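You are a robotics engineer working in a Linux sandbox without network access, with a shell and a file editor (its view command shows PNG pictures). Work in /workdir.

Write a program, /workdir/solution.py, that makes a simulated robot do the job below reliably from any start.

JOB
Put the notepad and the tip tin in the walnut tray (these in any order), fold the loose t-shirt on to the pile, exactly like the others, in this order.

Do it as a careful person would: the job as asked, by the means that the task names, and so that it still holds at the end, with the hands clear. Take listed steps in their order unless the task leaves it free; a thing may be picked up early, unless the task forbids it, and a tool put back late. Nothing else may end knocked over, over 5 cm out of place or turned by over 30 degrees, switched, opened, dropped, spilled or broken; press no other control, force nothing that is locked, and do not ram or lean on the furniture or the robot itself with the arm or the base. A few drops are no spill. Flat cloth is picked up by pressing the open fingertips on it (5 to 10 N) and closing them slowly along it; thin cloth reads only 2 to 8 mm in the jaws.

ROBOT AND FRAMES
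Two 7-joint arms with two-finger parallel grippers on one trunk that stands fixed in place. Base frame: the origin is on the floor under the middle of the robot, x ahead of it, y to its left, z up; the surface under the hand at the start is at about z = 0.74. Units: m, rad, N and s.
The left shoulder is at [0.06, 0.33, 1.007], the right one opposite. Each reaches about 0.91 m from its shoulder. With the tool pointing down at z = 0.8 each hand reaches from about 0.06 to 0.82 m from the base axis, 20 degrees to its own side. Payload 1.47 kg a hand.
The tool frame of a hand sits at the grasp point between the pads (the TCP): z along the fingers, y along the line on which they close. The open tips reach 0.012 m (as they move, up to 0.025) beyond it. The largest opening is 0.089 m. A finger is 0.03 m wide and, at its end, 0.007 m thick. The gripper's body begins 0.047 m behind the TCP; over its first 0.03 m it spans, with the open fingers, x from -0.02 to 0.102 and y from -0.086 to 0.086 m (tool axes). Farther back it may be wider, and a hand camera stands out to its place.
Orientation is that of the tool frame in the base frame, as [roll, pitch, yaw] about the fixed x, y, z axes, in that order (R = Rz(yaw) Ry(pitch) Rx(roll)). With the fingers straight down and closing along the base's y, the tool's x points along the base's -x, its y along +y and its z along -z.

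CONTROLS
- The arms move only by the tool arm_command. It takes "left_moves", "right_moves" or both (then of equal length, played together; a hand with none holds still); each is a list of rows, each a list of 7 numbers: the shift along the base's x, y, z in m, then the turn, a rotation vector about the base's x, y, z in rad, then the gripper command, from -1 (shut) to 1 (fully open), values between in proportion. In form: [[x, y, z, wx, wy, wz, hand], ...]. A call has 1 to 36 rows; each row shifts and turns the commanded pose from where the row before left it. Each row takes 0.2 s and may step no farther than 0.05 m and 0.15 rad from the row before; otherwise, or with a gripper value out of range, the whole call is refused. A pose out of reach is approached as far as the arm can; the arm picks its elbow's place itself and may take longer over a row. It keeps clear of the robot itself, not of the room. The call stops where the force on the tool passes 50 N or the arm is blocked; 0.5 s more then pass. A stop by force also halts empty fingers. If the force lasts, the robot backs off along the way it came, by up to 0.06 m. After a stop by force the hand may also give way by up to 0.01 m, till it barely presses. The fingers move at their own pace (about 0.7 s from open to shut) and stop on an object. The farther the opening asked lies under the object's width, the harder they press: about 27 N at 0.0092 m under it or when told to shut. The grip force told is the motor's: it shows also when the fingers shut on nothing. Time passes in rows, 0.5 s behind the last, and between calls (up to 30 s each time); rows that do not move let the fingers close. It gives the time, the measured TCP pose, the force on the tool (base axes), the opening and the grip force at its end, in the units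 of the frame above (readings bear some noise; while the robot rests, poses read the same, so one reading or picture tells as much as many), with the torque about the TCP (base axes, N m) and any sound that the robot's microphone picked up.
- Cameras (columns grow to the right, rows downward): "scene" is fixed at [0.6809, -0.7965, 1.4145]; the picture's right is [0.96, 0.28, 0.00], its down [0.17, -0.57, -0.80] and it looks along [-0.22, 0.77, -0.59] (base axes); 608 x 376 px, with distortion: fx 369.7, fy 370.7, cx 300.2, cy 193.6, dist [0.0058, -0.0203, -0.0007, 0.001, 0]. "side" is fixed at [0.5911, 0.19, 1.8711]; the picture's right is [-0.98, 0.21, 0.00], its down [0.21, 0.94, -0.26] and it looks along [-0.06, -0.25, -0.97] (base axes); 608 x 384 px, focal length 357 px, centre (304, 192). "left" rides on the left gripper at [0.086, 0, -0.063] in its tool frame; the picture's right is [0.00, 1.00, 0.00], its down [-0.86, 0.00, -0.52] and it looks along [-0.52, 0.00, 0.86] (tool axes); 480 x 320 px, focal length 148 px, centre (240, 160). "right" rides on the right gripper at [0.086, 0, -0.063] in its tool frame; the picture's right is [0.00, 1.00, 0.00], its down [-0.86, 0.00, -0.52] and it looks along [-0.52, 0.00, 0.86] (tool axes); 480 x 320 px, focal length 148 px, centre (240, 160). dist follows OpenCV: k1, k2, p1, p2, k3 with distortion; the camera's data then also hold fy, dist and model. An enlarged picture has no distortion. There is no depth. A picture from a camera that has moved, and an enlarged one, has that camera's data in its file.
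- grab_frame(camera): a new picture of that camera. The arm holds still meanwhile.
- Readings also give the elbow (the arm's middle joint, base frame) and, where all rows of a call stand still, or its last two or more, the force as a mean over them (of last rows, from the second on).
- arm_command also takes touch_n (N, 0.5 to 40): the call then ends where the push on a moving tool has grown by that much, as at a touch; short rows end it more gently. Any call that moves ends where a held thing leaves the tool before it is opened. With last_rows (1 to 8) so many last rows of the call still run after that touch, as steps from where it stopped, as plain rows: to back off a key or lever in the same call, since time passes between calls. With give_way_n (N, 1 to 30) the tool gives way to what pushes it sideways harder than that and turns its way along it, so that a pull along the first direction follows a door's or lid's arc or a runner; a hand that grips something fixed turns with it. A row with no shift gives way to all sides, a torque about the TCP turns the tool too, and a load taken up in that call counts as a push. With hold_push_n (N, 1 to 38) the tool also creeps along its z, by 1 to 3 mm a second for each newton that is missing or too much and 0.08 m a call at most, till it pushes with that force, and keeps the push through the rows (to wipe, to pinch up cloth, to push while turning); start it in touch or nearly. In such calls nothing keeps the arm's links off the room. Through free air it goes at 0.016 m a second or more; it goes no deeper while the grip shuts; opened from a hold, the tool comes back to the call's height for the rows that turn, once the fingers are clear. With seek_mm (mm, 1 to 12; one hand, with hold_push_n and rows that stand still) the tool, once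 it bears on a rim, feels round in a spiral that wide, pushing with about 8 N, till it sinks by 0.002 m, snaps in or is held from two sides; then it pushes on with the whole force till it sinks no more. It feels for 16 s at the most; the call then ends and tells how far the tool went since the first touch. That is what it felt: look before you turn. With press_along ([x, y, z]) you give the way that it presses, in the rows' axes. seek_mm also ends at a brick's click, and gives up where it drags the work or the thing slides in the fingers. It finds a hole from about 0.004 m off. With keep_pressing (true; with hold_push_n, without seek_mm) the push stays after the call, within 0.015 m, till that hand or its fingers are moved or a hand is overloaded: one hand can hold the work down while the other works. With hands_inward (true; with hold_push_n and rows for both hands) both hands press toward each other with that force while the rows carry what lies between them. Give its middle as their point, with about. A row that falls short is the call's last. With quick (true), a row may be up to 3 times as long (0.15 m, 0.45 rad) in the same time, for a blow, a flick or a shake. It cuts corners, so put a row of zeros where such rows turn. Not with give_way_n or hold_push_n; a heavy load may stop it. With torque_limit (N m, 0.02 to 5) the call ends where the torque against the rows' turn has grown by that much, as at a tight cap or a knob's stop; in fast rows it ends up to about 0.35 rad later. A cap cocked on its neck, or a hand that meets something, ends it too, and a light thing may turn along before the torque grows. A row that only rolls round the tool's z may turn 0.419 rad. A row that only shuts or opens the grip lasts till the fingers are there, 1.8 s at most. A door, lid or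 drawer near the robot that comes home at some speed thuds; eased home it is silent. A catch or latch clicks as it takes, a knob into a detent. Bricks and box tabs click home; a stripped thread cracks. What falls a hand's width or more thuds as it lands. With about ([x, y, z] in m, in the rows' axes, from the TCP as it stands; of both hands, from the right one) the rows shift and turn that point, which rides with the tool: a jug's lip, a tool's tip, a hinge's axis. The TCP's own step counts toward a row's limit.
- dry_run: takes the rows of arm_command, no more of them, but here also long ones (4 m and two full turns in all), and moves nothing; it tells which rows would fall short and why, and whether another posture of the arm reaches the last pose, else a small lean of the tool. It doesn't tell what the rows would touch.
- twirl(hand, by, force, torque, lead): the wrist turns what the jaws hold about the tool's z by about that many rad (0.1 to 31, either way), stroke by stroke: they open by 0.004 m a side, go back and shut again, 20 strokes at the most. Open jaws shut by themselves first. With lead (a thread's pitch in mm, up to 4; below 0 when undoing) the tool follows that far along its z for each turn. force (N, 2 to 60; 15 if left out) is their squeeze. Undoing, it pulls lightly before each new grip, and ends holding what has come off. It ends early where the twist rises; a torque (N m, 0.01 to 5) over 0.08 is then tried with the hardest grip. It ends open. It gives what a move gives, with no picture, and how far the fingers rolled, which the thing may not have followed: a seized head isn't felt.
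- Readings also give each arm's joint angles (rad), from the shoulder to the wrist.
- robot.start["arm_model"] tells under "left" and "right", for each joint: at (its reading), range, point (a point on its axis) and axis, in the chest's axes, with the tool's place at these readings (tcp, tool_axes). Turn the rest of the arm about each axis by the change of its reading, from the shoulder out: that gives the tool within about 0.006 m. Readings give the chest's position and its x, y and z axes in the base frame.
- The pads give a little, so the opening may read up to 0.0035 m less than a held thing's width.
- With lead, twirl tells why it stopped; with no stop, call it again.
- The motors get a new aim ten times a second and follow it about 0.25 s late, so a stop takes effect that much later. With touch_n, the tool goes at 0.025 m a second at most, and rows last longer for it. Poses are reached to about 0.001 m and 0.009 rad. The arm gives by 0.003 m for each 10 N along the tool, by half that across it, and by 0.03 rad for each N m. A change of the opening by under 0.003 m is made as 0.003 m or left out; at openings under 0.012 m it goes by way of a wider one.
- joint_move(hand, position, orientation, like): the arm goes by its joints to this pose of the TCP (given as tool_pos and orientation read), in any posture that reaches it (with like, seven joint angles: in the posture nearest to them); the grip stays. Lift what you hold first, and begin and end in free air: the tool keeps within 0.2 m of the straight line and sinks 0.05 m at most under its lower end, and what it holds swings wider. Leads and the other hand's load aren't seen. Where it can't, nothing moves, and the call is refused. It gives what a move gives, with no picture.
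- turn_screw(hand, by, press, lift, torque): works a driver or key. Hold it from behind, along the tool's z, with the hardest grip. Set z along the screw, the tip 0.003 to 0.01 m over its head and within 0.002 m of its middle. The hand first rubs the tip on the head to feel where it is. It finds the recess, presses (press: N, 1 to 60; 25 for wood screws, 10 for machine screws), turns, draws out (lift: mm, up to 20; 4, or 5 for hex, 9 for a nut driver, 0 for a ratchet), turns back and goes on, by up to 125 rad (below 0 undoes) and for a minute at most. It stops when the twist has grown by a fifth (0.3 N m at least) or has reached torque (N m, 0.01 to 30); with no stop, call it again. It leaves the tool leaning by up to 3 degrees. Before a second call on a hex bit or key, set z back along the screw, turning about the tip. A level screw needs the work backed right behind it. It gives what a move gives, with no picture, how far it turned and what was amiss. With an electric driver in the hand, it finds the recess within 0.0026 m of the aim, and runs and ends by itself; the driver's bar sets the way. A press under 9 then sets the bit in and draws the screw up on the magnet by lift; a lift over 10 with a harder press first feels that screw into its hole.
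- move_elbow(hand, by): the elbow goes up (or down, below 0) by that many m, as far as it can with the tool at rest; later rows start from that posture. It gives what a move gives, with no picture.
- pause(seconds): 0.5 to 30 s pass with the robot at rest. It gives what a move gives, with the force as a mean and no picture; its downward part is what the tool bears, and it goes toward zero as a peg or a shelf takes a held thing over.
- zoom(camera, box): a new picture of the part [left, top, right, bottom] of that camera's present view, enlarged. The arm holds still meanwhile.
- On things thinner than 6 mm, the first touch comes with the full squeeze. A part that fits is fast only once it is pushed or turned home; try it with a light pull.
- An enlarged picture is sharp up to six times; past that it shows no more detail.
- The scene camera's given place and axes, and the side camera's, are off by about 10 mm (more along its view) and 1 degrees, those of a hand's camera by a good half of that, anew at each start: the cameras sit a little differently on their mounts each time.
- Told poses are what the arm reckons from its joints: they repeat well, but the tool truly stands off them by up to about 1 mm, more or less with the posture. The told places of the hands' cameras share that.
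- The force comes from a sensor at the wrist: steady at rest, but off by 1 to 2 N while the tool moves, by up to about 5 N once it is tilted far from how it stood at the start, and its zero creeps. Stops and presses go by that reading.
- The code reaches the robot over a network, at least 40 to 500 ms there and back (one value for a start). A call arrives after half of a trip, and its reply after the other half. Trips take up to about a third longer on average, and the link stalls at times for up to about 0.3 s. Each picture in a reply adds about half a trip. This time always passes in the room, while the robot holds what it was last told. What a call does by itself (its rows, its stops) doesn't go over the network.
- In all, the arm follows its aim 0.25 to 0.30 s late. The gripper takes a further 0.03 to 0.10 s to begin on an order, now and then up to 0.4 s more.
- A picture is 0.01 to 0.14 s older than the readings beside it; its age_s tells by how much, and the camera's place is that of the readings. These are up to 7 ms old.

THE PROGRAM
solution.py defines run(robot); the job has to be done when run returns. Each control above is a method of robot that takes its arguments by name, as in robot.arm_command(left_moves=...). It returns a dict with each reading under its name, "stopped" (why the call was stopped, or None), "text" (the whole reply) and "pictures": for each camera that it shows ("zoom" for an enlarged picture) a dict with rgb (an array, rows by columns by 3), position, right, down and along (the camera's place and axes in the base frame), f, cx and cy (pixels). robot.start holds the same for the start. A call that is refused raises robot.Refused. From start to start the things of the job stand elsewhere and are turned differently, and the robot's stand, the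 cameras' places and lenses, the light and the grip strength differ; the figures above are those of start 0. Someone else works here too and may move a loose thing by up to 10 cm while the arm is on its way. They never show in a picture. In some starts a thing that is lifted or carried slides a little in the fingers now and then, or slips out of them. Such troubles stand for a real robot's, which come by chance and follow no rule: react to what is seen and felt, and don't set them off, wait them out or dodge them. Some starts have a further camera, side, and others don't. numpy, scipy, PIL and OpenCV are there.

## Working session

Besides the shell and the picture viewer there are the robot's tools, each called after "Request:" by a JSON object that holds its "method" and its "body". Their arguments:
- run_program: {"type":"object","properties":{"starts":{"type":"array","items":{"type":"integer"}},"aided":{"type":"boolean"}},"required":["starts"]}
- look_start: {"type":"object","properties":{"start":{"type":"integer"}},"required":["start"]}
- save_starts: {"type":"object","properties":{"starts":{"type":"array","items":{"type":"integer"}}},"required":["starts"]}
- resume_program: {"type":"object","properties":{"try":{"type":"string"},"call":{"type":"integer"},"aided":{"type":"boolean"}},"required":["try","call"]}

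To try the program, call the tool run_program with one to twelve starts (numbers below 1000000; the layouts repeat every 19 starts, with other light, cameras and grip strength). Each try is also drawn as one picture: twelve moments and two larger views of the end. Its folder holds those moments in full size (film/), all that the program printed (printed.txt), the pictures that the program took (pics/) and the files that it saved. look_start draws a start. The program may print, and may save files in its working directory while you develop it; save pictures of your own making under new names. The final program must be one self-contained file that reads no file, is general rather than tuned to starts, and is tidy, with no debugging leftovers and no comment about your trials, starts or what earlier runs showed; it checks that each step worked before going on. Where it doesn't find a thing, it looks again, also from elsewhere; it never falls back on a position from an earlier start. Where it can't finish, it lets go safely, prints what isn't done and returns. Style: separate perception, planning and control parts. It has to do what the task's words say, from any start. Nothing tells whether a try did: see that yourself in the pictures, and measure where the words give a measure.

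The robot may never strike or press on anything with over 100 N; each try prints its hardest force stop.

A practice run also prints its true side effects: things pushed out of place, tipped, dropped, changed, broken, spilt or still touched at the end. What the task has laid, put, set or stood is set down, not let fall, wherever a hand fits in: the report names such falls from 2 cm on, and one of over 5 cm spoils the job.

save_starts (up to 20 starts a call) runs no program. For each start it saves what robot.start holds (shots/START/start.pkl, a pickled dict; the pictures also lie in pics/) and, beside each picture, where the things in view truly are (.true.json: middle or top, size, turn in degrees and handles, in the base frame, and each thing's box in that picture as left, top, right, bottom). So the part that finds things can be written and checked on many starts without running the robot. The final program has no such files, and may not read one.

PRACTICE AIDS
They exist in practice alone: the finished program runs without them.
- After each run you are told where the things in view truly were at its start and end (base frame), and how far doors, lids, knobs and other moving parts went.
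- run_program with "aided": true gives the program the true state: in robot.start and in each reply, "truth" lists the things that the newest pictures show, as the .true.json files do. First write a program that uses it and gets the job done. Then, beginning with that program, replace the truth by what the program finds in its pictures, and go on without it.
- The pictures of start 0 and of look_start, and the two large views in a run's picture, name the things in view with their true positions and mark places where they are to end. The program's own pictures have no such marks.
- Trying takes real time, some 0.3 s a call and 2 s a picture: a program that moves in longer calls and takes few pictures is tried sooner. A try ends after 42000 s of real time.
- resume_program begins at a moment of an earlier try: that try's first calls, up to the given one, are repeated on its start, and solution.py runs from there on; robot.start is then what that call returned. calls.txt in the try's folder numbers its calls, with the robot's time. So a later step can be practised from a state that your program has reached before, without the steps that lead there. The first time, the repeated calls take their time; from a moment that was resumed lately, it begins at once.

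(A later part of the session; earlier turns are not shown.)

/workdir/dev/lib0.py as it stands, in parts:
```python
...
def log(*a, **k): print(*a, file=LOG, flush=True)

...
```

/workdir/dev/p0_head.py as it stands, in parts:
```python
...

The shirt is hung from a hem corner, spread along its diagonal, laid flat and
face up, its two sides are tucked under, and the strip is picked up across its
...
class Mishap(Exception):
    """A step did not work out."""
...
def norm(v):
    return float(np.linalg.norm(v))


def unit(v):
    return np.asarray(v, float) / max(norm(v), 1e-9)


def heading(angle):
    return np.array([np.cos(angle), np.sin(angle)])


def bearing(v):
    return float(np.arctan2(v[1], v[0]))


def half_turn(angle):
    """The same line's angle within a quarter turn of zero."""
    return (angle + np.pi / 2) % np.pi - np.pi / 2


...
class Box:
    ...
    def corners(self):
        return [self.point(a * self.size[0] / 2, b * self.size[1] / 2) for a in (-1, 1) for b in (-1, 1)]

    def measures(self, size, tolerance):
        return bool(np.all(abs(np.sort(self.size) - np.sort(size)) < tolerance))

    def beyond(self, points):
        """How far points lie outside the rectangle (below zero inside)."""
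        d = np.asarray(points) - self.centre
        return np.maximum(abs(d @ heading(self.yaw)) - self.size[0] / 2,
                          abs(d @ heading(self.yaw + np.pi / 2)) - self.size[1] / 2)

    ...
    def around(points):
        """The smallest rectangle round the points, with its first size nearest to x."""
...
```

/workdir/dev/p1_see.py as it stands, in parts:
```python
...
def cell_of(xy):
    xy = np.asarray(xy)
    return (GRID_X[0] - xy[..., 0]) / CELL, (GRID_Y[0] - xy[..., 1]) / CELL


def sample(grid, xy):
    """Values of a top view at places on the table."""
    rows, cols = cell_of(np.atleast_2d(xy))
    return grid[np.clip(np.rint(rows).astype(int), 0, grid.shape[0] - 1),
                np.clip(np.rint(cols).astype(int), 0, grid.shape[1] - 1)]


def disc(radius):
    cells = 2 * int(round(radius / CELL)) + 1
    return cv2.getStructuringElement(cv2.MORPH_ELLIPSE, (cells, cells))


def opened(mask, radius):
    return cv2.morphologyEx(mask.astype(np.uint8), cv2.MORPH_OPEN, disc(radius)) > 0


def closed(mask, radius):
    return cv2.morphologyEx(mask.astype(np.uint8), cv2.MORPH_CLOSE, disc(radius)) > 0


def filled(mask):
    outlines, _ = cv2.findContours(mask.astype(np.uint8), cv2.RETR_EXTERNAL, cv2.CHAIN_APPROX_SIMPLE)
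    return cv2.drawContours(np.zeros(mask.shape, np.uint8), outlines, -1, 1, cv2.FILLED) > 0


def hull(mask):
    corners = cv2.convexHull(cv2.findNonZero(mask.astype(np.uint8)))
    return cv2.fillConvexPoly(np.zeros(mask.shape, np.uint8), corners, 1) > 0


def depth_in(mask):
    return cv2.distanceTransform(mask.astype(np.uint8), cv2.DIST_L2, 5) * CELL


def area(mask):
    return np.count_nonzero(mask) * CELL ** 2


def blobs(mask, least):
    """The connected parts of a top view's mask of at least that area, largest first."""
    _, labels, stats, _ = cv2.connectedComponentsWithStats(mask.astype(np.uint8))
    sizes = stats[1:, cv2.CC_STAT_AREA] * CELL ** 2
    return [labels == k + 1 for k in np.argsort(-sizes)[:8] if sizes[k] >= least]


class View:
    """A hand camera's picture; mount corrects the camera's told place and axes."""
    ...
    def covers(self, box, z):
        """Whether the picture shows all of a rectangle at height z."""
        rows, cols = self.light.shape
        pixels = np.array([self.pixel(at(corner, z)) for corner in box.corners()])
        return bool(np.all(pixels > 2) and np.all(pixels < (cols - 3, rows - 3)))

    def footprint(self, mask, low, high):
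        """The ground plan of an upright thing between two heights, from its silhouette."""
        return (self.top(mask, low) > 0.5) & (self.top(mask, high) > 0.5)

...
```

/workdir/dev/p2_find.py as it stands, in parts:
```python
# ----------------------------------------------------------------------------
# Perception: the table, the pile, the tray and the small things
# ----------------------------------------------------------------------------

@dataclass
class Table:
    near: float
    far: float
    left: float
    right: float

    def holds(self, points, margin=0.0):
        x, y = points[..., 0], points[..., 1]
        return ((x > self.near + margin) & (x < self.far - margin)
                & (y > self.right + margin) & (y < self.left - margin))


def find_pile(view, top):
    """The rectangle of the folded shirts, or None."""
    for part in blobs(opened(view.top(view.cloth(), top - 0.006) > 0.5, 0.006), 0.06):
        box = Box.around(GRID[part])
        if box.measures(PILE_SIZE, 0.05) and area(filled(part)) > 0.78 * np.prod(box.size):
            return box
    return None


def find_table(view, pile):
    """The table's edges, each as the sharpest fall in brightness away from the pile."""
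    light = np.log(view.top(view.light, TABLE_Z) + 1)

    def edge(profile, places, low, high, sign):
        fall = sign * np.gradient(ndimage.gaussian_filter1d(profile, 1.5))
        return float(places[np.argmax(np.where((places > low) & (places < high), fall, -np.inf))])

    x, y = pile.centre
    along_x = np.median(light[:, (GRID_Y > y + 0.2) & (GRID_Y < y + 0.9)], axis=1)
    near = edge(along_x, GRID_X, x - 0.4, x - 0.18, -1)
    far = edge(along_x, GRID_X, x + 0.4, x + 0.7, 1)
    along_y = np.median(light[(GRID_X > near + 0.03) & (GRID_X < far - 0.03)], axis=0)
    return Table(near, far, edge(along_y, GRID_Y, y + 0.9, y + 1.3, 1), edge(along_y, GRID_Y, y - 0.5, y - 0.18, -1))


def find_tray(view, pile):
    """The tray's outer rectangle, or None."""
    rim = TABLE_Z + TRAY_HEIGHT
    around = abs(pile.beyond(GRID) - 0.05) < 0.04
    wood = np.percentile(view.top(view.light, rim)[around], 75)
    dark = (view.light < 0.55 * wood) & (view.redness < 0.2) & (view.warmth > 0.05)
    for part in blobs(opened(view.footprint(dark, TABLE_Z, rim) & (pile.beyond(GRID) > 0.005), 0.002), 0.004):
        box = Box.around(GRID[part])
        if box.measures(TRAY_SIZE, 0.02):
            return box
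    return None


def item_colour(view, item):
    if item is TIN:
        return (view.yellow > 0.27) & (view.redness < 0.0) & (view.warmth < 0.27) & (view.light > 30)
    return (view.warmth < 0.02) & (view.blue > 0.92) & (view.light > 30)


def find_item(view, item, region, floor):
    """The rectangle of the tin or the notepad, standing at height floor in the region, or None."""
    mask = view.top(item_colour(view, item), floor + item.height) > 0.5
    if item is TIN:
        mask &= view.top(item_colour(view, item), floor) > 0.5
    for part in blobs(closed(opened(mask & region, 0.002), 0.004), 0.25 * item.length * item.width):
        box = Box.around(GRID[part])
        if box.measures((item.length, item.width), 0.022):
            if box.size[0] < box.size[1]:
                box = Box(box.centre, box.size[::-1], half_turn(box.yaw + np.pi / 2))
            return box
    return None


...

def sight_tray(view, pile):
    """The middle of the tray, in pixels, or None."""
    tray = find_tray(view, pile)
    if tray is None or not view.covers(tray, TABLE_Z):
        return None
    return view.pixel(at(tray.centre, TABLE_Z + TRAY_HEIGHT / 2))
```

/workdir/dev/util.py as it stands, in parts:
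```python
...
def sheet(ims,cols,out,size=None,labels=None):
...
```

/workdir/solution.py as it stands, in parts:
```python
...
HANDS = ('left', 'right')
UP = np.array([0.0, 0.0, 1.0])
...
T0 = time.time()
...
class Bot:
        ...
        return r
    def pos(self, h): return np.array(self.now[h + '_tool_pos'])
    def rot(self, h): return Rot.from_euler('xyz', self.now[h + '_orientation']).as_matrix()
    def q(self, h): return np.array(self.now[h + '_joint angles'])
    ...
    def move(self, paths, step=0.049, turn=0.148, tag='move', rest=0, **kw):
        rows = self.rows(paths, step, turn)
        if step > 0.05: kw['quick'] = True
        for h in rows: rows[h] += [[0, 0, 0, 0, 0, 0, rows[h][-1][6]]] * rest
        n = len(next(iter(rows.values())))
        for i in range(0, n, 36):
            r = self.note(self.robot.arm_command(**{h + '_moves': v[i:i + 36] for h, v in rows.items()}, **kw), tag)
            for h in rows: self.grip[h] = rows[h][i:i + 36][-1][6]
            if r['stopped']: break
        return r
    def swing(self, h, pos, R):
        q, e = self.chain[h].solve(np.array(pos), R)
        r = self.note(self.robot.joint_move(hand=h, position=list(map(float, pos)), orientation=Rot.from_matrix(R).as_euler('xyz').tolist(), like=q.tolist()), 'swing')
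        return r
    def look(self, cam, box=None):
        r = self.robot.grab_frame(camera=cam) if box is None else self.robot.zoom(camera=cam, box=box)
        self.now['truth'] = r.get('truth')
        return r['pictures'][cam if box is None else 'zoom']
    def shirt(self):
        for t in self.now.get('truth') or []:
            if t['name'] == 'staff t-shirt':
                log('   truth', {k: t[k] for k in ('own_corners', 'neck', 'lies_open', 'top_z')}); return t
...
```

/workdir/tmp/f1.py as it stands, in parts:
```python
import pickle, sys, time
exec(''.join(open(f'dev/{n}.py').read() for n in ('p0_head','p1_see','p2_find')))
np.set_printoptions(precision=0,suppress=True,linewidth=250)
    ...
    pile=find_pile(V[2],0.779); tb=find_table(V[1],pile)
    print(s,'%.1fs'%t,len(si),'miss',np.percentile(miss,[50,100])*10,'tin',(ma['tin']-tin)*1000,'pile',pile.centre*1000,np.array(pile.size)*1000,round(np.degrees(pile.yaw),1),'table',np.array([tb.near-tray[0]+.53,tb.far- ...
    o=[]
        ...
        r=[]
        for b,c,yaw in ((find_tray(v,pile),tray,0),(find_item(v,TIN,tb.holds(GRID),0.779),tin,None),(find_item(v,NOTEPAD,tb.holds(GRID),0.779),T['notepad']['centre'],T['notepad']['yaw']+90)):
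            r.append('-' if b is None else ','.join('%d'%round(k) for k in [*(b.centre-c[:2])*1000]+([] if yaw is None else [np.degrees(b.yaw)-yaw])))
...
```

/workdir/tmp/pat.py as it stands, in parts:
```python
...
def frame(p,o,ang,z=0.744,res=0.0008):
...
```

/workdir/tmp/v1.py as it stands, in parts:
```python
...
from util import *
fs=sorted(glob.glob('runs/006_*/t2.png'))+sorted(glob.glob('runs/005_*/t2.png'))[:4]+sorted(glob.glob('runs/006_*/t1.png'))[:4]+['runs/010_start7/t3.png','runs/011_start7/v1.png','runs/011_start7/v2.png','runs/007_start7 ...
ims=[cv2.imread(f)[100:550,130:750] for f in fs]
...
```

View /workdir/tmp/a.png

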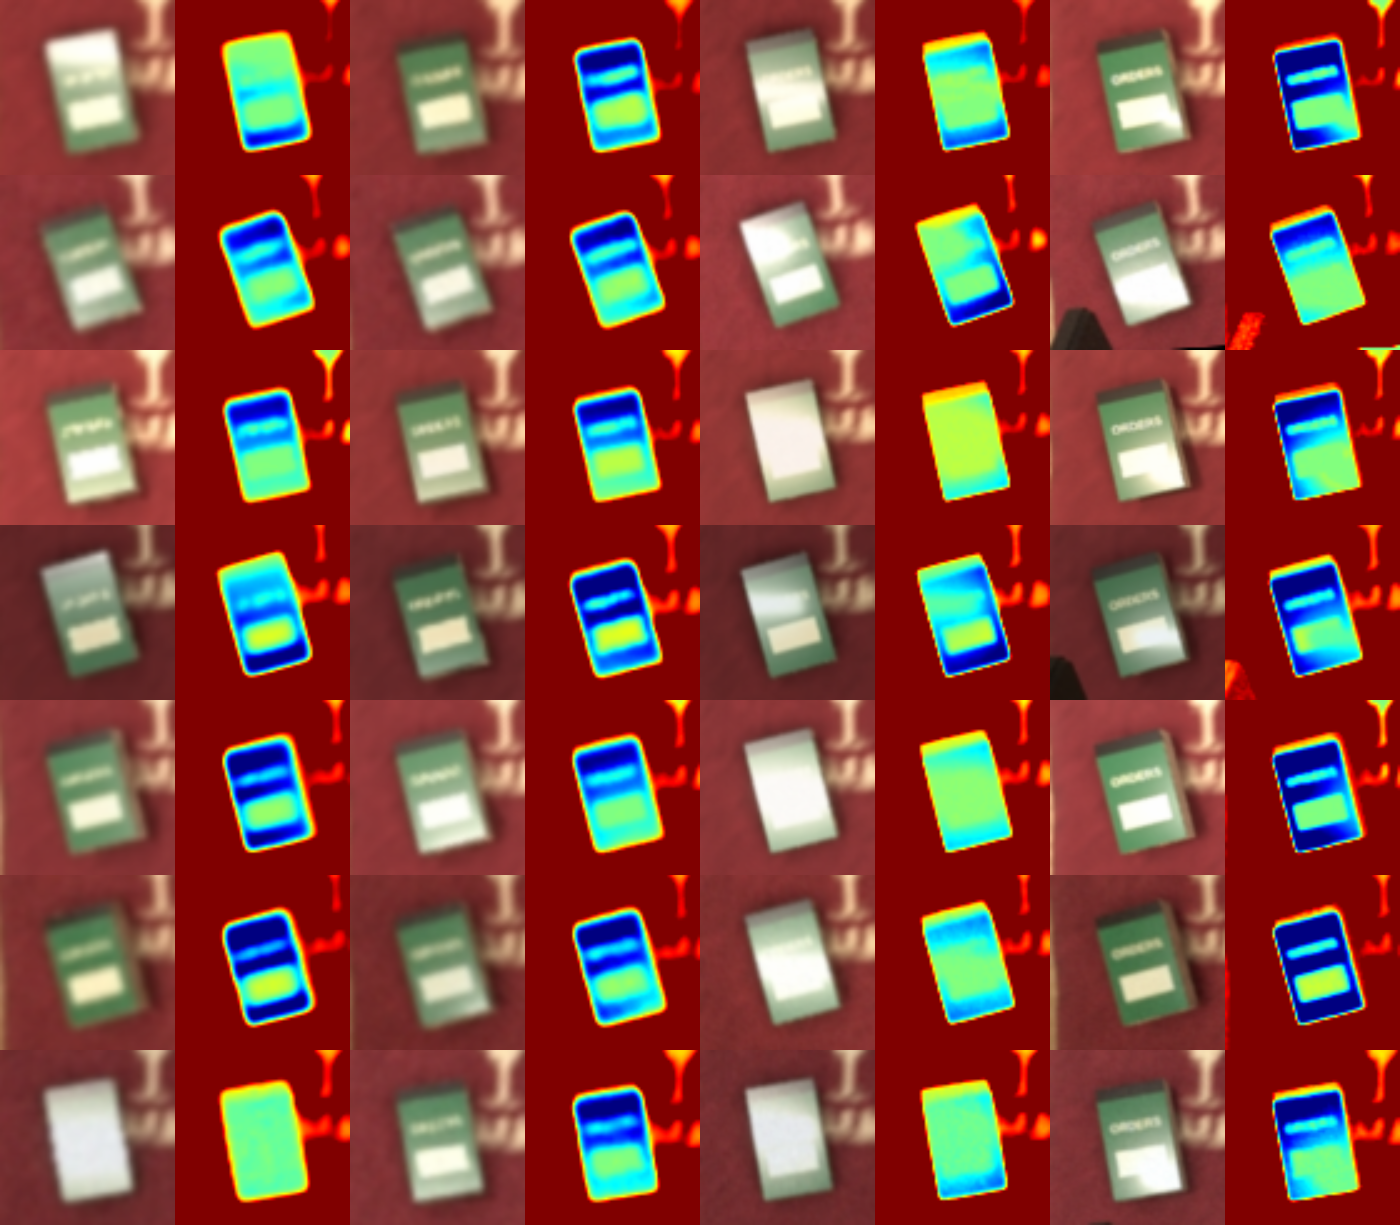

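```bash
cd /workdir; python3 - <<'E'
s=open('dev/p2_find.py').read()
a=s.index('@dataclass\nclass Table'); b=s.index('def find_tray')
s=s[:a]+'''@dataclass
class Table:
    """The two edges that bound the work: the near one (x) and the left one (y)."""
    near: float
    left: float


def run_length(mask, start, direction, limit=0.45):
    """How far the mask goes on from a point in a direction."""
    steps = np.arange(0, limit, CELL / 2)
    inside = sample(mask, start + np.outer(steps, direction))
    return float(steps[np.argmin(inside)]) if not inside.all() else limit


def find_pile(view, top):
    """The rectangle of the folded shirts, from their fold to their collar's peaks, or None."""
    for part in blobs(opened(view.top(view.cloth(), top - 0.006) > 0.5, 0.006), 0.06):
        box, solid = Box.around(GRID[part]), hull(part)
        if box.measures(PILE_SIZE, 0.05) and area(filled(part)) > 0.78 * np.prod(box.size):
            side, stations = heading(box.yaw + np.pi / 2), np.linspace(-0.13, 0.1, 12)
            offsets = [(run_length(solid, box.point(s), side) - run_length(solid, box.point(s), -side)) / 2
                       for s in stations]
            slope, offset = np.polyfit(stations, offsets, 1)
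            middle, yaw = box.point(0, offset), box.yaw + slope
            to_fold = run_length(solid, middle, -heading(yaw))
            return Box(middle + (PILE_SIZE[0] / 2 - to_fold) * heading(yaw), PILE_SIZE, yaw)
    return None


def find_table(view, pile):
    """The table's edges, each as the sharpest fall in brightness away from the pile."""
    light = np.log(view.top(view.light, TABLE_Z) + 1)

    def edge(profile, places, low, high):
        rise = np.gradient(ndimage.gaussian_filter1d(profile, 1.5))
        return float(places[np.argmax(np.where((places > low) & (places < high), rise, -np.inf))])

    x, y = pile.centre
    near = edge(-np.median(light[:, (GRID_Y > y + 0.2) & (GRID_Y < y + 0.9)], axis=1), GRID_X, x - 0.4, x - 0.18)
    left = edge(np.median(light[(GRID_X > near + 0.03) & (GRID_X < near + 0.6)], axis=0), GRID_Y, y + 0.9, y + 1.3)
    return Table(near, left)


'''+s[b:]
s=s.replace("return (view.warmth < 0.02) & (view.blue > 0.92) & (view.light > 30)","return (view.warmth < 0.06) & (view.blue > 0.72) & (view.light > 30)")
s=s.replace("blobs(closed(opened(mask & region, 0.002), 0.004), 0.25","blobs(opened(filled(closed(mask & region, 0.002)), 0.008), 0.3")
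open('dev/p2_find.py','w').write(s)
s=open('tmp/f1.py').read()
s=s.replace("np.array([tb.near-tray[0]+.53,tb.far-tray[0],tb.left,tb.right,tb.left-pile.centre[1]])","np.array([tb.near-tray[0]+.53,tb.left-tray[1]])").replace("tb.holds(GRID)","pile.beyond(GRID)<0.2").replace(",np.array(pile.size)*1000","")
open('tmp/f1.py','w').write(s)
E
python3 tmp/f1.py
cat > dev/p3_shirt.py <<'E'
# ----------------------------------------------------------------------------
# Perception: the loose shirt
# ----------------------------------------------------------------------------

def pattern_points():
    """Evenly spaced points of the open shirt's outline, and their outward normals."""
    points, normals = [], []
    for a, b in zip(HALF_PATTERN[:-1], HALF_PATTERN[1:]):
        count = max(1, round(norm(b - a) / 0.006))
        points += [a + (b - a) * (k + 0.5) / count for k in range(count)]
        normals += [unit(b - a)[::-1] * (1, -1)] * count
    return np.vstack([points, np.multiply(points, (-1, 1))]), np.vstack([normals, np.multiply(normals, (-1, 1))])


PATTERN, PATTERN_NORMALS = pattern_points()
ACROSS, DOWN = PATTERN.T
COLLAR = (abs(ACROSS) < 0.115) & (DOWN < 0.1)
HEM = DOWN > SHIRT_LENGTH - 0.001


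def shoulder_part(side, out_to):
    return (side * ACROSS > 0.115) & (side * ACROSS < out_to) & (DOWN < 0.17)


def side_part(side):
    return (side * ACROSS > SHIRT_HALF_WIDTH - 0.001) & (DOWN > 0.32)


def shoulder_down(across):
    return float(np.interp(abs(across), HALF_PATTERN[:7, 0], HALF_PATTERN[:7, 1]))


class Cloth:
    """The loose shirt's silhouette and print as they lie on the table."""

    def __init__(self, mask, pale):
        self.mask = filled(mask)
        self.logo = pale & ~mask & (depth_in(self.mask) > 0.01)
        self.centre = GRID[self.mask].mean(0)
        rim = max(cv2.findContours(self.mask.astype(np.uint8), cv2.RETR_EXTERNAL, cv2.CHAIN_APPROX_NONE)[0], key=len)
        self.outline = ndimage.gaussian_filter1d(GRID[rim[:, 0, 1], rim[:, 0, 0]], 1.0, axis=0, mode='wrap')
        tangents = np.roll(self.outline, -3, axis=0) - np.roll(self.outline, 3, axis=0)
        self.normals = tangents[:, ::-1] * (1, -1) / (np.linalg.norm(tangents, axis=1, keepdims=True) + 1e-9)
        if sample(self.mask, self.outline + 0.006 * self.normals).mean() > 0.5:
            self.normals *= -1
        self.outline += self.normals * CELL / 2
        self.edges = cKDTree(np.hstack([self.outline, 0.015 * self.normals]))

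    def nearest_edge(self, points, normals):
        """Distances to, and numbers of, the nearest outline points that face the same way."""
        return self.edges.query(np.concatenate([points, 0.015 * normals], -1))

    def tips(self, radius=0.035):
        """For each outline point: the share of cloth round it, and the way into the cloth."""
        kernel = disc(radius).astype(np.float32)
        share = cv2.filter2D(self.mask.astype(np.float32), -1, kernel / kernel.sum())
        rows, cols = np.gradient(cv2.GaussianBlur(share, (0, 0), 2))
        inward = -np.stack([sample(rows, self.outline), sample(cols, self.outline)], -1)
        return sample(share, self.outline), inward / (np.linalg.norm(inward, axis=1, keepdims=True) + 1e-9)


def find_cloth(view, pile, z=TABLE_Z + 0.004):
    """The shirt's part that lies beside the pile, or None."""
    beside = (pile.beyond(GRID) > 0.012) & (GRID[..., 1] > pile.centre[1] - 0.4)
    cloth = view.cloth()
    parts = blobs(opened(view.footprint(cloth, z, z + 0.03) & beside, 0.008), 0.003)
    if not parts:
        return None
    pale = view.top(view.light > 1.6 * np.median(view.light[cloth > 0.99]), z) > 0.5
    near = depth_in(~parts[0]) < 0.04
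    return Cloth(blobs((view.top(cloth, z) > 0.5) & beside & near, 0.0)[0], pale)


class Shirt:
    """The pattern laid over the cloth; across is positive on the near side of a shirt with its hem to the left."""

    def __init__(self, cloth, origin, frame):
        self.cloth, self.origin, self.frame = cloth, origin, frame
        self.across, self.down = unit(frame[:, 0]), unit(frame[:, 1])

    def point(self, across, down):
        return self.origin + self.frame @ (across, down)

    def locate(self, points):
        return (points - self.origin) @ np.linalg.inv(self.frame).T

    def placed(self, part):
        return self.origin + PATTERN[part] @ self.frame.T, PATTERN_NORMALS[part] @ self.frame.T

    def shows(self, part, within=0.012):
        """The share of a part of the pattern that the silhouette follows."""
        return float(np.mean(self.cloth.nearest_edge(*self.placed(part))[0] < within))

    def face_up(self):
        across, down = self.locate(GRID[self.cloth.logo]).T
        return np.count_nonzero((abs(across) < 0.06) & (abs(down - LOGO_DOWN) < 0.08)) * CELL ** 2 > 2e-4

    def fitted(self, part, stiffness):
        """The pattern pulled on to the silhouette; the stiffer, the less it shears and stretches."""
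        shirt = self
        for grasp in (0.04, 0.025, 0.015, 0.01, 0.008, 0.008):
            distance, index = self.cloth.nearest_edge(*shirt.placed(part))
            weight = 1 / (1 + (distance / grasp) ** 2)
            edge, normal = self.cloth.outline[index], self.cloth.normals[index]
            design = np.hstack([normal, normal * PATTERN[part, :1], normal * PATTERN[part, 1:]]) * weight[:, None]
            turn, _, back = np.linalg.svd(shirt.frame)
            a, d = (turn @ back).T
            zero = np.zeros(2)
            strain = stiffness * np.array([np.r_[zero, a, zero], np.r_[zero, zero, d], 0.3 * np.r_[zero, d, a]])
            values = np.linalg.lstsq(np.vstack([design, strain]),
                                     np.r_[np.sum(edge * normal, 1) * weight, stiffness, stiffness, 0], rcond=None)[0]
            shirt = Shirt(self.cloth, values[:2], values[2:].reshape(2, 2).T)
        return shirt


def find_collar(cloth):
    """The pattern laid with its collar on the one in the silhouette, or None."""
    outline, span = cloth.outline, 2 * HALF_PATTERN[3, 0]
    yoke = COLLAR | shoulder_part(1, 0.2) | shoulder_part(-1, 0.2)
    candidates = []
    for k in range(0, len(outline), 2):
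        ahead = outline[(k + np.arange(50, 110)) % len(outline)]
        other = ahead[np.argmin(abs(np.linalg.norm(ahead - outline[k], axis=1) - span))]
        origin, across = (outline[k] + other) / 2, unit(other - outline[k])
        down = np.array([across[1], -across[0]])
        if sample(cloth.mask, origin)[0]:
            continue
        for sign in (1, -1):
            shirt = Shirt(cloth, origin, sign * np.column_stack([across, down]))
            if sample(cloth.mask, shirt.point(0, 0.05))[0]:
                misses = np.minimum(cloth.nearest_edge(*shirt.placed(yoke))[0], 0.015)
                candidates.append((np.average(misses, weights=1 + 2 * COLLAR[yoke]), k, shirt))
    if not candidates:
        return None
    shirt = min(candidates, key=lambda candidate: candidate[0])[2].fitted(yoke, 1.0)
    return shirt if shirt.shows(COLLAR, 0.008) > 0.75 else None


E
cat > tmp/m1.py <<'E'
import pickle, sys, time, glob
exec(''.join(open(f'dev/{n}.py').read() for n in ('p0_head','p1_see','p2_find','p3_shirt')))
sys.path.insert(0,'dev'); from util import sheet
def old(f):
    im=cv2.imread(f)[:,:,::-1]; big=np.zeros(GRID.shape[:2]+(3,),np.uint8); big[:im.shape[0],25:25+im.shape[1]]=im
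    v=View('left',dict(rgb=big,position=np.array([0,0,1.]),right=[1,0,0],down=[0,1,0],along=[0,0,1],f=1,cx=0,cy=0),np.zeros(6))
    v.top=lambda layer,z: np.asarray(layer,np.float32); return v,big
fs=sorted(glob.glob('runs/006_*/t[234].png'))+sorted(glob.glob('runs/005_*/t2.png'))+['runs/010_start7/t3.png','runs/011_start7/v1.png','runs/011_start7/v2.png','runs/007_start7/t3.png']
PY={0:-.18,1:-.31,4:-.296,5:-.267,7:-.206,9:-.214,11:-.275,13:-.3}
ims=[];labs=[]
for f in fs:
    s=int(f.split('start')[1].split('/')[0]); v,big=old(f); t=time.time()
    c=find_cloth(v,Box(np.array([0.5,PY[s]]),(0.7,0.33),0)); sh=find_collar(c); t=time.time()-t
    im=big[:,:,::-1].copy(); im[c.logo]=(255,0,0); lab=f[5:].replace('_start','/')[:-4]
    if sh:
        for p in sh.placed(ACROSS<9)[0]: r,cc=cell_of(p); cv2.circle(im,(int(cc),int(r)),1,(0,255,0),-1)
        lab+=' %.2f %d|%.1f %.1f'%(sh.shows(COLLAR,0.008),sh.face_up(),sh.shows(shoulder_part(1,0.24)),sh.shows(shoulder_part(-1,0.24)))
    ims.append(im[100:550,155:775]); labs.append(lab)
print(t)
sheet(ims,6,'tmp/a.png',size=(310,225),labels=labs)
E
python3 tmp/m1.py
```

```text
0 0.4s 21 miss [3. 8.] tin [ 1. -0.  6.] pile [ 454. -180.] -1.2 table [  -2. 1168.]
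     0,1,0 2,0 -1,-3,0 | 1,1,1 2,1 -4,-2,0 | 2,0,1 3,-1 -1,-2,-1 | 1,0,0 3,2 -2,-2,-2 | 2,-1,1 3,-1 -3,-3,1
1 0.4s 20 miss [ 5. 11.] tin [2. 1. 5.] pile [ 514. -307.] -4.5 table [  -2. 1170.]
     0,2,0 4,0 0,1,-1 | 0,0,0 4,0 -1,0,-1 | 1,0,-1 4,-1 2,0,-1 | 0,-1,-1 9,-1 1,0,-1 | -2,0,0 3,1 -1,-1,0
3 0.4s 21 miss [3. 9.] tin [0. 0. 8.] pile [ 611. -259.] 6.5 table [  -8. 1164.]
     -3,1,0 2,1 -3,-1,1 | -4,0,0 2,1 -3,-2,0 | -2,2,0 2,-1 1,0,0 | -2,1,0 1,3 0,-1,-1 | -2,1,0 2,1 -1,-2,1
5 0.4s 20 miss [2. 8.] tin [-0.  0.  7.] pile [ 402. -265.] 0.1 table [  -4. 1168.]
     -1,0,0 0,1 0,0,1 | -1,0,-1 1,-1 -3,-1,1 | 0,-1,0 1,-2 0,0,0 | -1,0,0 1,3 0,-1,0 | -2,0,0 2,1 -1,-1,1
6 0.4s 19 miss [ 4. 10.] tin [-0. -0.  6.] pile [ 514. -291.] 3.1 table [  -4. 1170.]
     -1,1,0 0,-1 -4,-1,0 | -1,3,0 1,0 -5,-1,0 | 1,1,0 1,-1 -1,1,0 | -1,0,0 2,-1 -3,-2,0 | -2,1,1 1,1 -4,-1,0
8 0.4s 22 miss [ 4. 12.] tin [0. 1. 6.] pile [ 610. -173.] -0.8 table [  -4. 1168.]
     -3,1,1 2,2 -4,-1,1 | -2,1,0 2,3 -4,-1,1 | -2,1,0 2,0 -1,-1,2 | -2,1,0 7,1 -2,0,1 | -2,0,0 2,0 -3,-2,1
10 0.4s 20 miss [ 3. 16.] tin [2. 0. 6.] pile [ 458. -308.] 0.1 table [  -2. 1170.]
     1,1,0 4,0 0,2,1 | 1,0,-1 4,2 -3,2,0 | 2,0,-1 3,0 0,2,0 | 2,0,0 6,0 -1,1,1 | 1,0,0 3,-1 -3,1,0
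12 0.3s 20 miss [2. 6.] tin [1. 1. 6.] pile [ 416. -243.] 2.9 table [  -4. 1170.]
     1,-1,0 1,0 -1,-1,0 | 1,0,0 2,1 -5,-1,0 | 1,1,0 2,-1 -2,0,-1 | 1,0,0 2,1 -2,-1,0 | 0,0,0 2,1 -3,-1,-1
14 0.4s 22 miss [ 3. 21.] tin [1. 1. 3.] pile [510.   6.] 0.7 table [  -2. 1166.]
     -1,-1,0 3,-1 -3,-3,1 | 0,-1,0 1,1 -3,-2,0 | 0,-1,0 1,0 -1,-1,0 | -2,-2,0 - -2,-2,1 | 0,-1,0 1,1 -3,-2,1
16 0.4s 19 miss [ 3. 12.] tin [0. 1. 5.] pile [ 464. -285.] 3.9 table [  -2. 1172.]
     0,1,0 0,2 -2,2,-1 | -1,-1,0 0,2 -5,0,0 | 1,1,0 1,1 -2,2,0 | -1,-1,0 0,3 -3,1,0 | -1,-1,0 0,1 -5,1,0
17 0.4s 22 miss [ 4. 10.] tin [ 2. -0.  7.] pile [428.  31.] 1.7 table [  -0. 1166.]
     1,-4,0 1,3 0,-3,2 | 1,-1,0 4,1 -2,-2,2 | 1,-1,0 5,-2 2,-3,0 | 0,-2,0 3,1 0,-2,1 | 1,-2,0 3,2 -1,-3,1
18 0.3s 20 miss [ 2. 13.] tin [ 2. -1.  5.] pile [ 506. -238.] -3.2 table [  -0. 1166.]
     0,-1,0 6,-3 -2,-2,-1 | -1,-1,0 3,-1 -4,-2,1 | 1,-1,0 3,-3 -1,-1,-1 | 1,0,0 9,-2 -2,-1,0 | 1,-1,0 3,-2 -3,-2,0
0.04988574981689453
```

View /workdir/tmp/a.png

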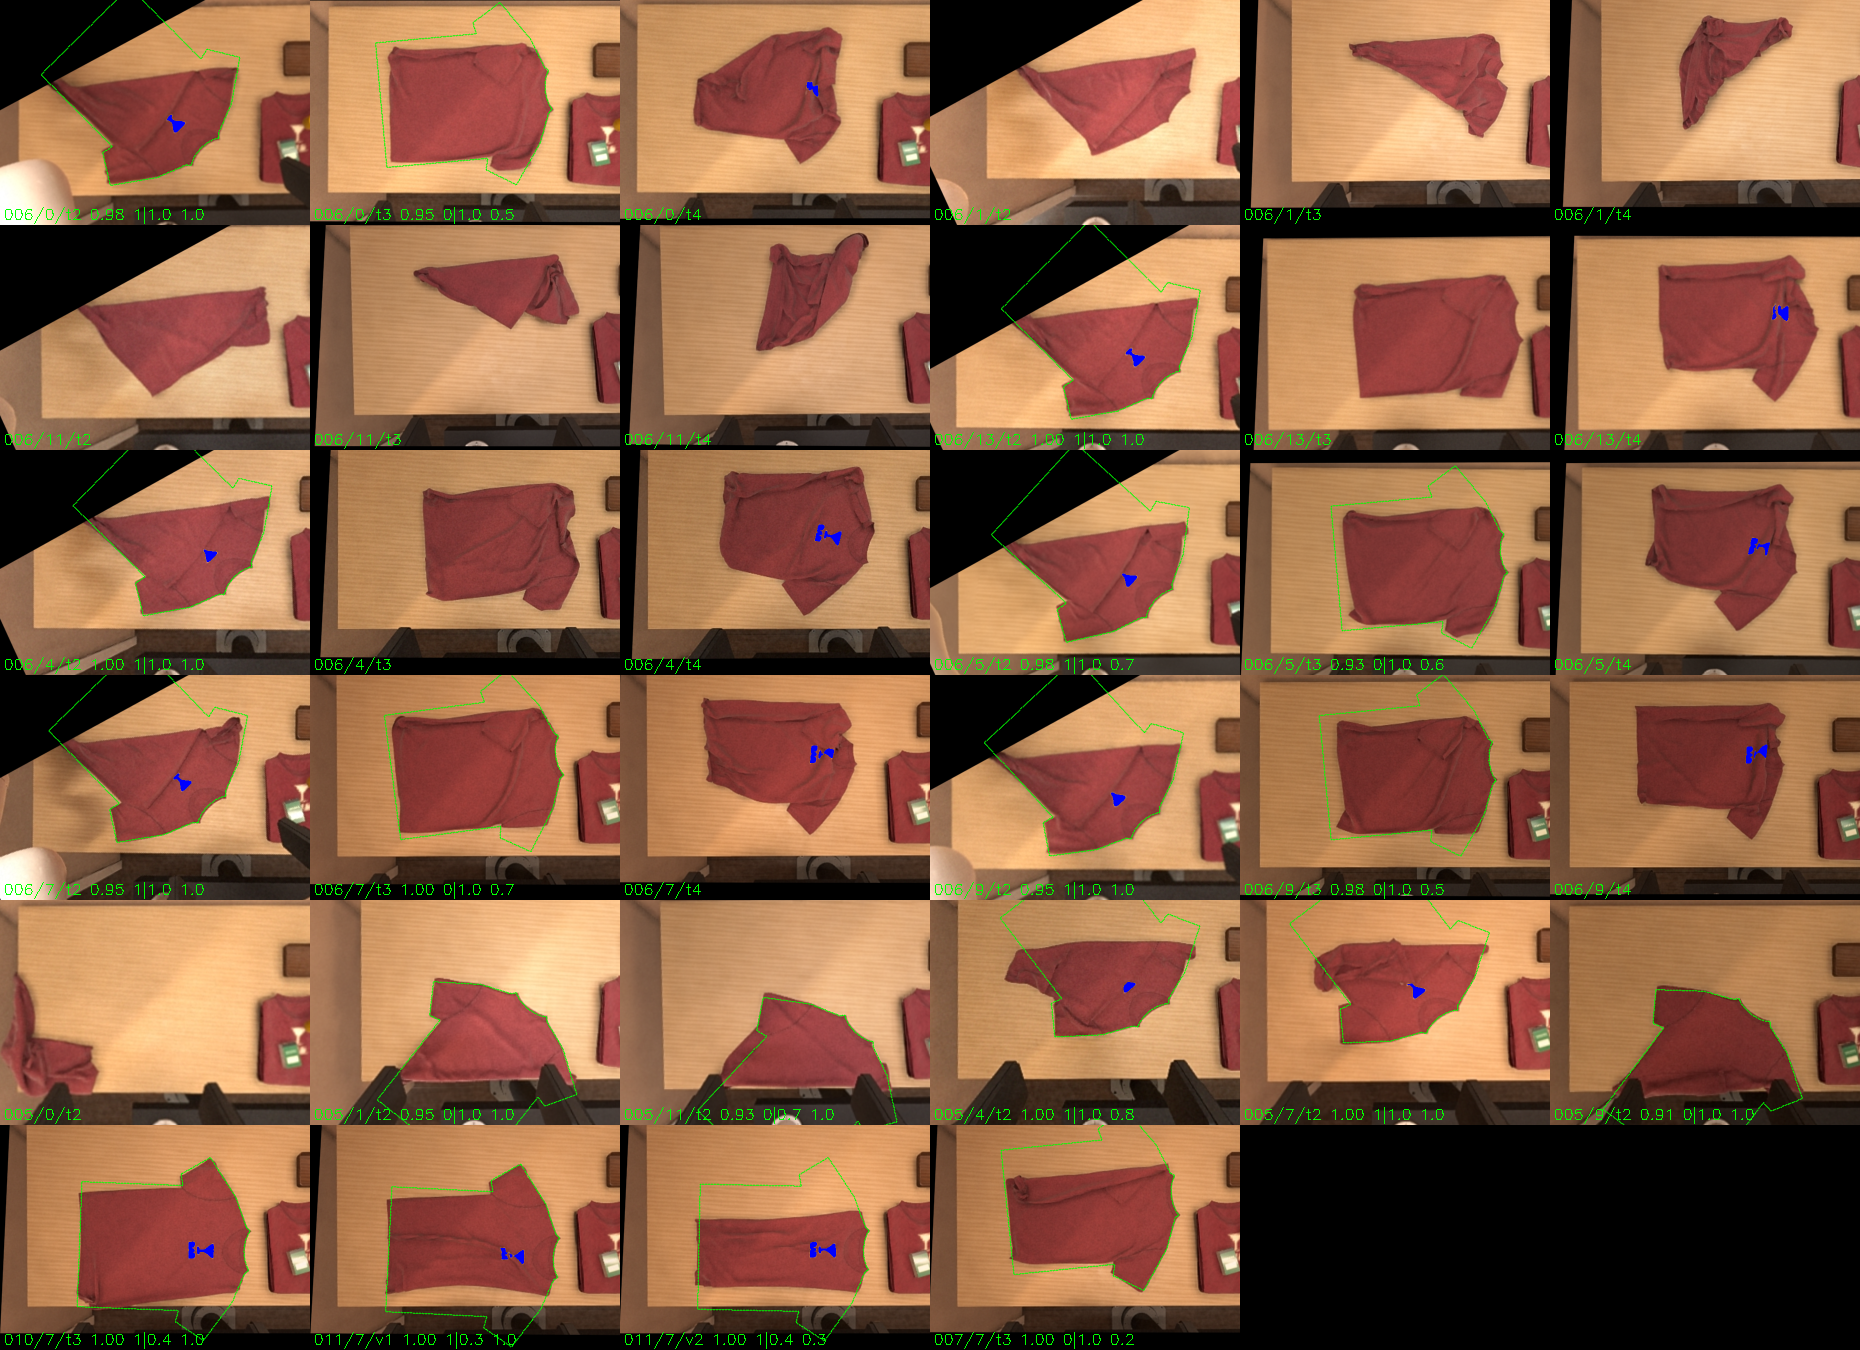

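```bash
cd /workdir; python3 - <<'E'
s=open('dev/p2_find.py').read()
a=s.index('def find_pile'); b=s.index('def find_table')
s=s[:a]+'''def edges_of(mask, box, stations):
    """How far the mask reaches to the left and to the right of a rectangle's axis, at stations along it."""
    side = heading(box.yaw + np.pi / 2)
    return np.array([[run_length(mask, box.point(s), way) for s in stations] for way in (side, -side)])


def centred(mask, box, stations):
    """The rectangle shifted sideways and turned on to the mask's middle line."""
    left, right = edges_of(mask, box, stations)
    slope, offset = np.polyfit(stations, (left - right) / 2, 1)
    return Box(box.point(0, offset), box.size, box.yaw + slope)


def find_pile(view, top):
    """The rectangle of the folded shirts, from their fold to their collar's peaks, or None."""
    for part in blobs(opened(view.top(view.cloth(), top - 0.006) > 0.5, 0.006), 0.06):
        box, solid = Box.around(GRID[part]), hull(part)
        if box.measures(PILE_SIZE, 0.05) and area(filled(part)) > 0.78 * np.prod(box.size):
            box = centred(solid, box, np.linspace(-0.13, 0.1, 12))
            to_fold = run_length(solid, box.centre, -heading(box.yaw))
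            return Box(box.point(PILE_SIZE[0] / 2 - to_fold), PILE_SIZE, box.yaw)
    return None


'''+s[b:]
a=s.index('def item_colour'); b=s.index('def sight_tray')
s=s[:a]+'''def tin_shapes(view):
    """Silhouettes of the picture's yellow things, made whole where glare cuts into them."""
    yellow = (view.yellow > 0.27) & (view.redness < 0.0) & (view.warmth < 0.27) & (view.light > 30)
    _, labels, stats, _ = cv2.connectedComponentsWithStats(yellow.astype(np.uint8))
    sizes = stats[1:, cv2.CC_STAT_AREA]
    return [hull(labels == k + 1) for k in np.argsort(-sizes)[:6] if sizes[k] > 20]


def find_item(view, item, region, floor):
    """The rectangle of the tin or the notepad, standing at height floor in the region, or None."""
    if item is TIN:
        parts = [view.footprint(shape, floor, floor + item.height) & region for shape in tin_shapes(view)]
    else:
        cover = view.top((view.warmth < 0.06) & (view.blue > 0.72) & (view.light > 30), floor + item.height) > 0.5
        parts = blobs(opened(filled(closed(cover & region, 0.002)), 0.008), 0.0)
    for part in parts:
        if area(part) > 0.45 * item.length * item.width:
            box = Box.around(GRID[part])
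            if box.measures((item.length, item.width), 0.02):
                return box if box.size[0] > box.size[1] else Box(box.centre, box.size[::-1], box.yaw + np.pi / 2)
    return None


def sight_tin(view, near):
    """The middle of the tin's silhouette, in pixels, or None."""
    if view.covers(Box(near[:2], (0.09, 0.09), 0), near[2]):
        for shape in tin_shapes(view):
            middle = np.argwhere(shape).mean(0)[::-1]
            if norm(middle - view.pixel(near)) < 0.04 * view.picture['f'] / norm(near - view.position):
                return middle
    return None


'''+s[b:]
open('dev/p2_find.py','w').write(s)
E
cat > dev/p4_plan.py <<'E'
# ----------------------------------------------------------------------------
# Planning: tool poses within the arms' reach
# ----------------------------------------------------------------------------

FINGERS_DOWN = np.diag([1.0, -1.0, -1.0])
CAMERA_PLACE = np.array([0.086, 0.0, -0.063])
ALONG_X, ALONG_Y = np.pi / 2, 0.0  # the yaws at which the jaws close along the base's x and y


@dataclass
class Pose:
    """A waypoint; what is None stays as it is."""
    position: np.ndarray = None
    axes: np.ndarray = None
    opening: float = None

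    def shifted(self, by, opening=None):
        return Pose(self.position + by, self.axes, opening)


def tool_axes(yaw, lean=0.0, towards=None):
    """Fingers down with the camera on the side of yaw, then leant so that they point out towards a bearing."""
    towards = yaw if towards is None else towards
    tilt = Rotation.from_rotvec(lean * at(heading(towards - np.pi / 2), 0))
    return (tilt * Rotation.from_euler('z', yaw)).as_matrix() @ FINGERS_DOWN


def outward(hand, point):
    return bearing(point[:2] - SHOULDER[hand][:2])


def slack(hand, point, axes):
    """How much farther the arm could stretch at this pose."""
    arm = point - SHOULDER[hand]
    along = arm @ axes[:, 2]
    return ARM_SPAN - np.hypot(norm(arm - along * axes[:, 2]) - WRIST_OFFSET, along - WRIST_LENGTH)


def reach_left(hand, offset, z, reach=0.885):
    """How far the hand gets from its shoulder along one level axis, at an offset along the other."""
    return float(np.sqrt(max(reach ** 2 - offset ** 2 - (z - SHOULDER[hand][2]) ** 2, 0.0)))


def farthest_x(hand, y, z, reach=0.885):
    return SHOULDER[hand][0] + reach_left(hand, y - SHOULDER[hand][1], z, reach)


def carrying(hand, point, yaw):
    """A pose in the air that leans away from the shoulder no more than the reach asks."""
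    point, best = np.array(point, float), (-np.inf, None)
    for lean in np.arange(0, 2.3, 0.05):
        axes = tool_axes(yaw, lean, outward(hand, point))
        best = max(best, (slack(hand, point, axes), axes), key=lambda option: option[0])
        if best[0] > 0.025:
            break
    return Pose(point, best[1])


def tip_drop(lean, opening):
    """How far the fingertips lie under the TCP."""
    beyond = np.interp(opening, (0.035, 0.05, 0.07, 0.089), (0.025, 0.023, 0.019, 0.012))
    return float(beyond * np.cos(lean) + 0.015 * np.sin(lean))


@dataclass
class Stance:
    """How a hand stands on a surface, with both fingertips equally low."""
    xy: np.ndarray
    yaw: float
    lean: float

    def pose(self, surface, opening):
        return Pose(at(self.xy, surface + tip_drop(self.lean, opening)), tool_axes(self.yaw, self.lean), opening)


def stance_at(hand, xy, yaw, most_turn=0.9, most_lean=1.0):
    """The stance nearest to upright at that yaw (or its opposite) which reaches the place, or None."""
    yaw = outward(hand, xy) + half_turn(yaw - outward(hand, xy))
    crossing = xy[1] * (1 if hand == RIGHT else -1)
    least_lean = min(most_lean, float(np.interp(crossing, (0.2, 0.4), (0.0, 0.3))))
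    options = [(lean + 0.8 * abs(turn), lean, yaw + turn) for lean in np.arange(least_lean, most_lean + 0.01, 0.05)
               for turn in np.linspace(-most_turn, most_turn, 2 * int(most_turn / 0.1 + 0.5) + 1)]
    for _, lean, turned in sorted(options):
        if slack(hand, at(xy, TABLE_Z + 0.04), tool_axes(turned, lean)) > 0.01:
            return Stance(np.array(xy, float), turned, lean)
    return None


def looking(hand, target, height):
    """A pose whose camera looks at a place on the table, from as nearly over it as the arm gets."""
    home = SHOULDER[hand][:2] + (0.3, 0)
    over = np.array([target[0], min(target[1], 0.12) if hand == RIGHT else max(target[1], -0.12)])
    for share in np.arange(1, -0.01, -0.05):
        eye = at(home + share * (over - home), TABLE_Z + height)
        sight = unit(at(target, TABLE_Z) - eye)
        axes = tool_axes(0, np.arccos(-sight[2]), bearing(sight)) @ FINGERS_DOWN @ tool_axes(0, 0.25)
        if slack(hand, eye - axes @ CAMERA_PLACE, axes) > 0.02:
            break
    return Pose(eye - axes @ CAMERA_PLACE, axes, FULL_OPENING)


def calibration_poses(hand, target):
    """Poses that show a landmark from several sides, distances and rolls."""
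    towards, poses = outward(hand, target), []
    for lean, distance, roll in ((0.6, 0.5, 0.0), (0.4, 0.36, 0.9), (0.4, 0.36, -0.9), (0.8, 0.24, 0.0)):
        axes = tool_axes(towards + roll, lean, towards)
        poses.append(Pose(target - axes[:, 2] * distance, axes))
    return poses


def paths_of(waypoints, yaws):
    """Each hand's way through its points, carrying at its yaw."""
    return {hand: [carrying(hand, point, yaws[hand]) for point in points] for hand, points in waypoints.items()}


def tip_to_take(cloth, table, near):
    """The stance of the left hand on the most pointed end of the cloth near a place, or None."""
    share, inward = cloth.tips()
    places = cloth.outline + 0.02 * inward
    cost = share + 0.5 * np.linalg.norm(places - near, axis=1)
    usable = ((places[:, 0] > table.near + 0.03) & (places[:, 1] < table.left - 0.13)
              & (np.linalg.norm(places - SHOULDER[LEFT][:2], axis=1) < 0.84))
    if not usable.any():
        return None
    best = np.argmin(np.where(usable, cost, np.inf))
    return stance_at(LEFT, places[best], bearing(inward[best]), most_turn=1.5)


E
cat > dev/p5_ctl.py <<'E'
# ----------------------------------------------------------------------------
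# Control
# ----------------------------------------------------------------------------

# Paces as the most that one row shifts and turns.
FREE, BRISK, STEADY, CREEP = (0.12, 0.4), (0.07, 0.25), (0.049, 0.148), (0.003, 0.05)
PARK_POSTURE = [0.0, -0.74, 0.0, 1.85, 0.0, 1.53, 0.0]
FINGER_FREE_BOX = [90, 0, 390, 200]
ONE_LAYER, TWO_LAYERS = 0.0012, 0.005  # the least opening that such a pinch of cloth reads


def grip_command(opening):
    return float(np.clip(2 * opening / FULL_OPENING - 1, -1, 1))


class Arms:
    """Moves, grips and pictures, with the latest readings."""

    def __init__(self, robot):
        self.robot, self.readings = robot, dict(robot.start)
        self.opening = {hand: self.width(hand) for hand in HANDS}
        self.mounts = {hand: np.zeros(6) for hand in HANDS}

    def call(self, control, **arguments):
        try:
            reply = getattr(self.robot, control)(**arguments)
        except self.robot.Refused as refusal:
            raise Mishap(f'{control} was refused: {refusal}')
        self.readings.update(reply)
        trace_call(self, control, reply)  # DEV
        return reply

    def position(self, hand):
        return np.array(self.readings[hand + '_tool_pos'], float)

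    def axes(self, hand):
        return Rotation.from_euler('xyz', self.readings[hand + '_orientation']).as_matrix()

    def width(self, hand):
        return self.readings[hand + '_width']

    def span(self):
        return norm(self.position(LEFT) - self.position(RIGHT))

    def raised(self, hand, by):
        return Pose(self.position(hand) + by * UP)

    def look(self, hand, box=FINGER_FREE_BOX):
        if box is None:
            picture = self.call('grab_frame', camera=hand)['pictures'][hand]
        else:
            picture = self.call('zoom', camera=hand, box=box)['pictures']['zoom']
        return View(hand, picture, self.mounts[hand])

    def park(self, hand):
        """Go by the joints to a high pose with the camera outward, from which the whole table is in reach."""
        self.call('joint_move', hand=hand, position=[0.36, float(SHOULDER[hand][1]), 1.3], like=PARK_POSTURE,
                  orientation=Rotation.from_matrix(tool_axes(0, 0.5)).as_euler('xyz').tolist())

    def rows(self, paths, pace):
        """Rows that take the hands through their waypoints in step."""
        state = {hand: Pose(self.position(hand), self.axes(hand), self.opening[hand]) for hand in paths}
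        rows = {hand: [] for hand in paths}
        for k in range(max(map(len, paths.values()))):
            legs = {}
            for hand, path in paths.items():
                old, new = state[hand], path[min(k, len(path) - 1)]
                new = Pose(*(a if b is None else b for a, b in zip(vars(old).values(), vars(new).values())))
                legs[hand] = np.r_[new.position - old.position, Rotation.from_matrix(new.axes @ old.axes.T).as_rotvec()]
                state[hand] = new
            count = max(1, *(int(np.ceil(max(norm(leg[:3]) / pace[0], norm(leg[3:]) / pace[1]))) for leg in legs.values()))
            for hand, leg in legs.items():
                rows[hand] += [[*(leg / count).tolist(), state[hand].opening]] * count
        return rows

    def play(self, rows, **options):
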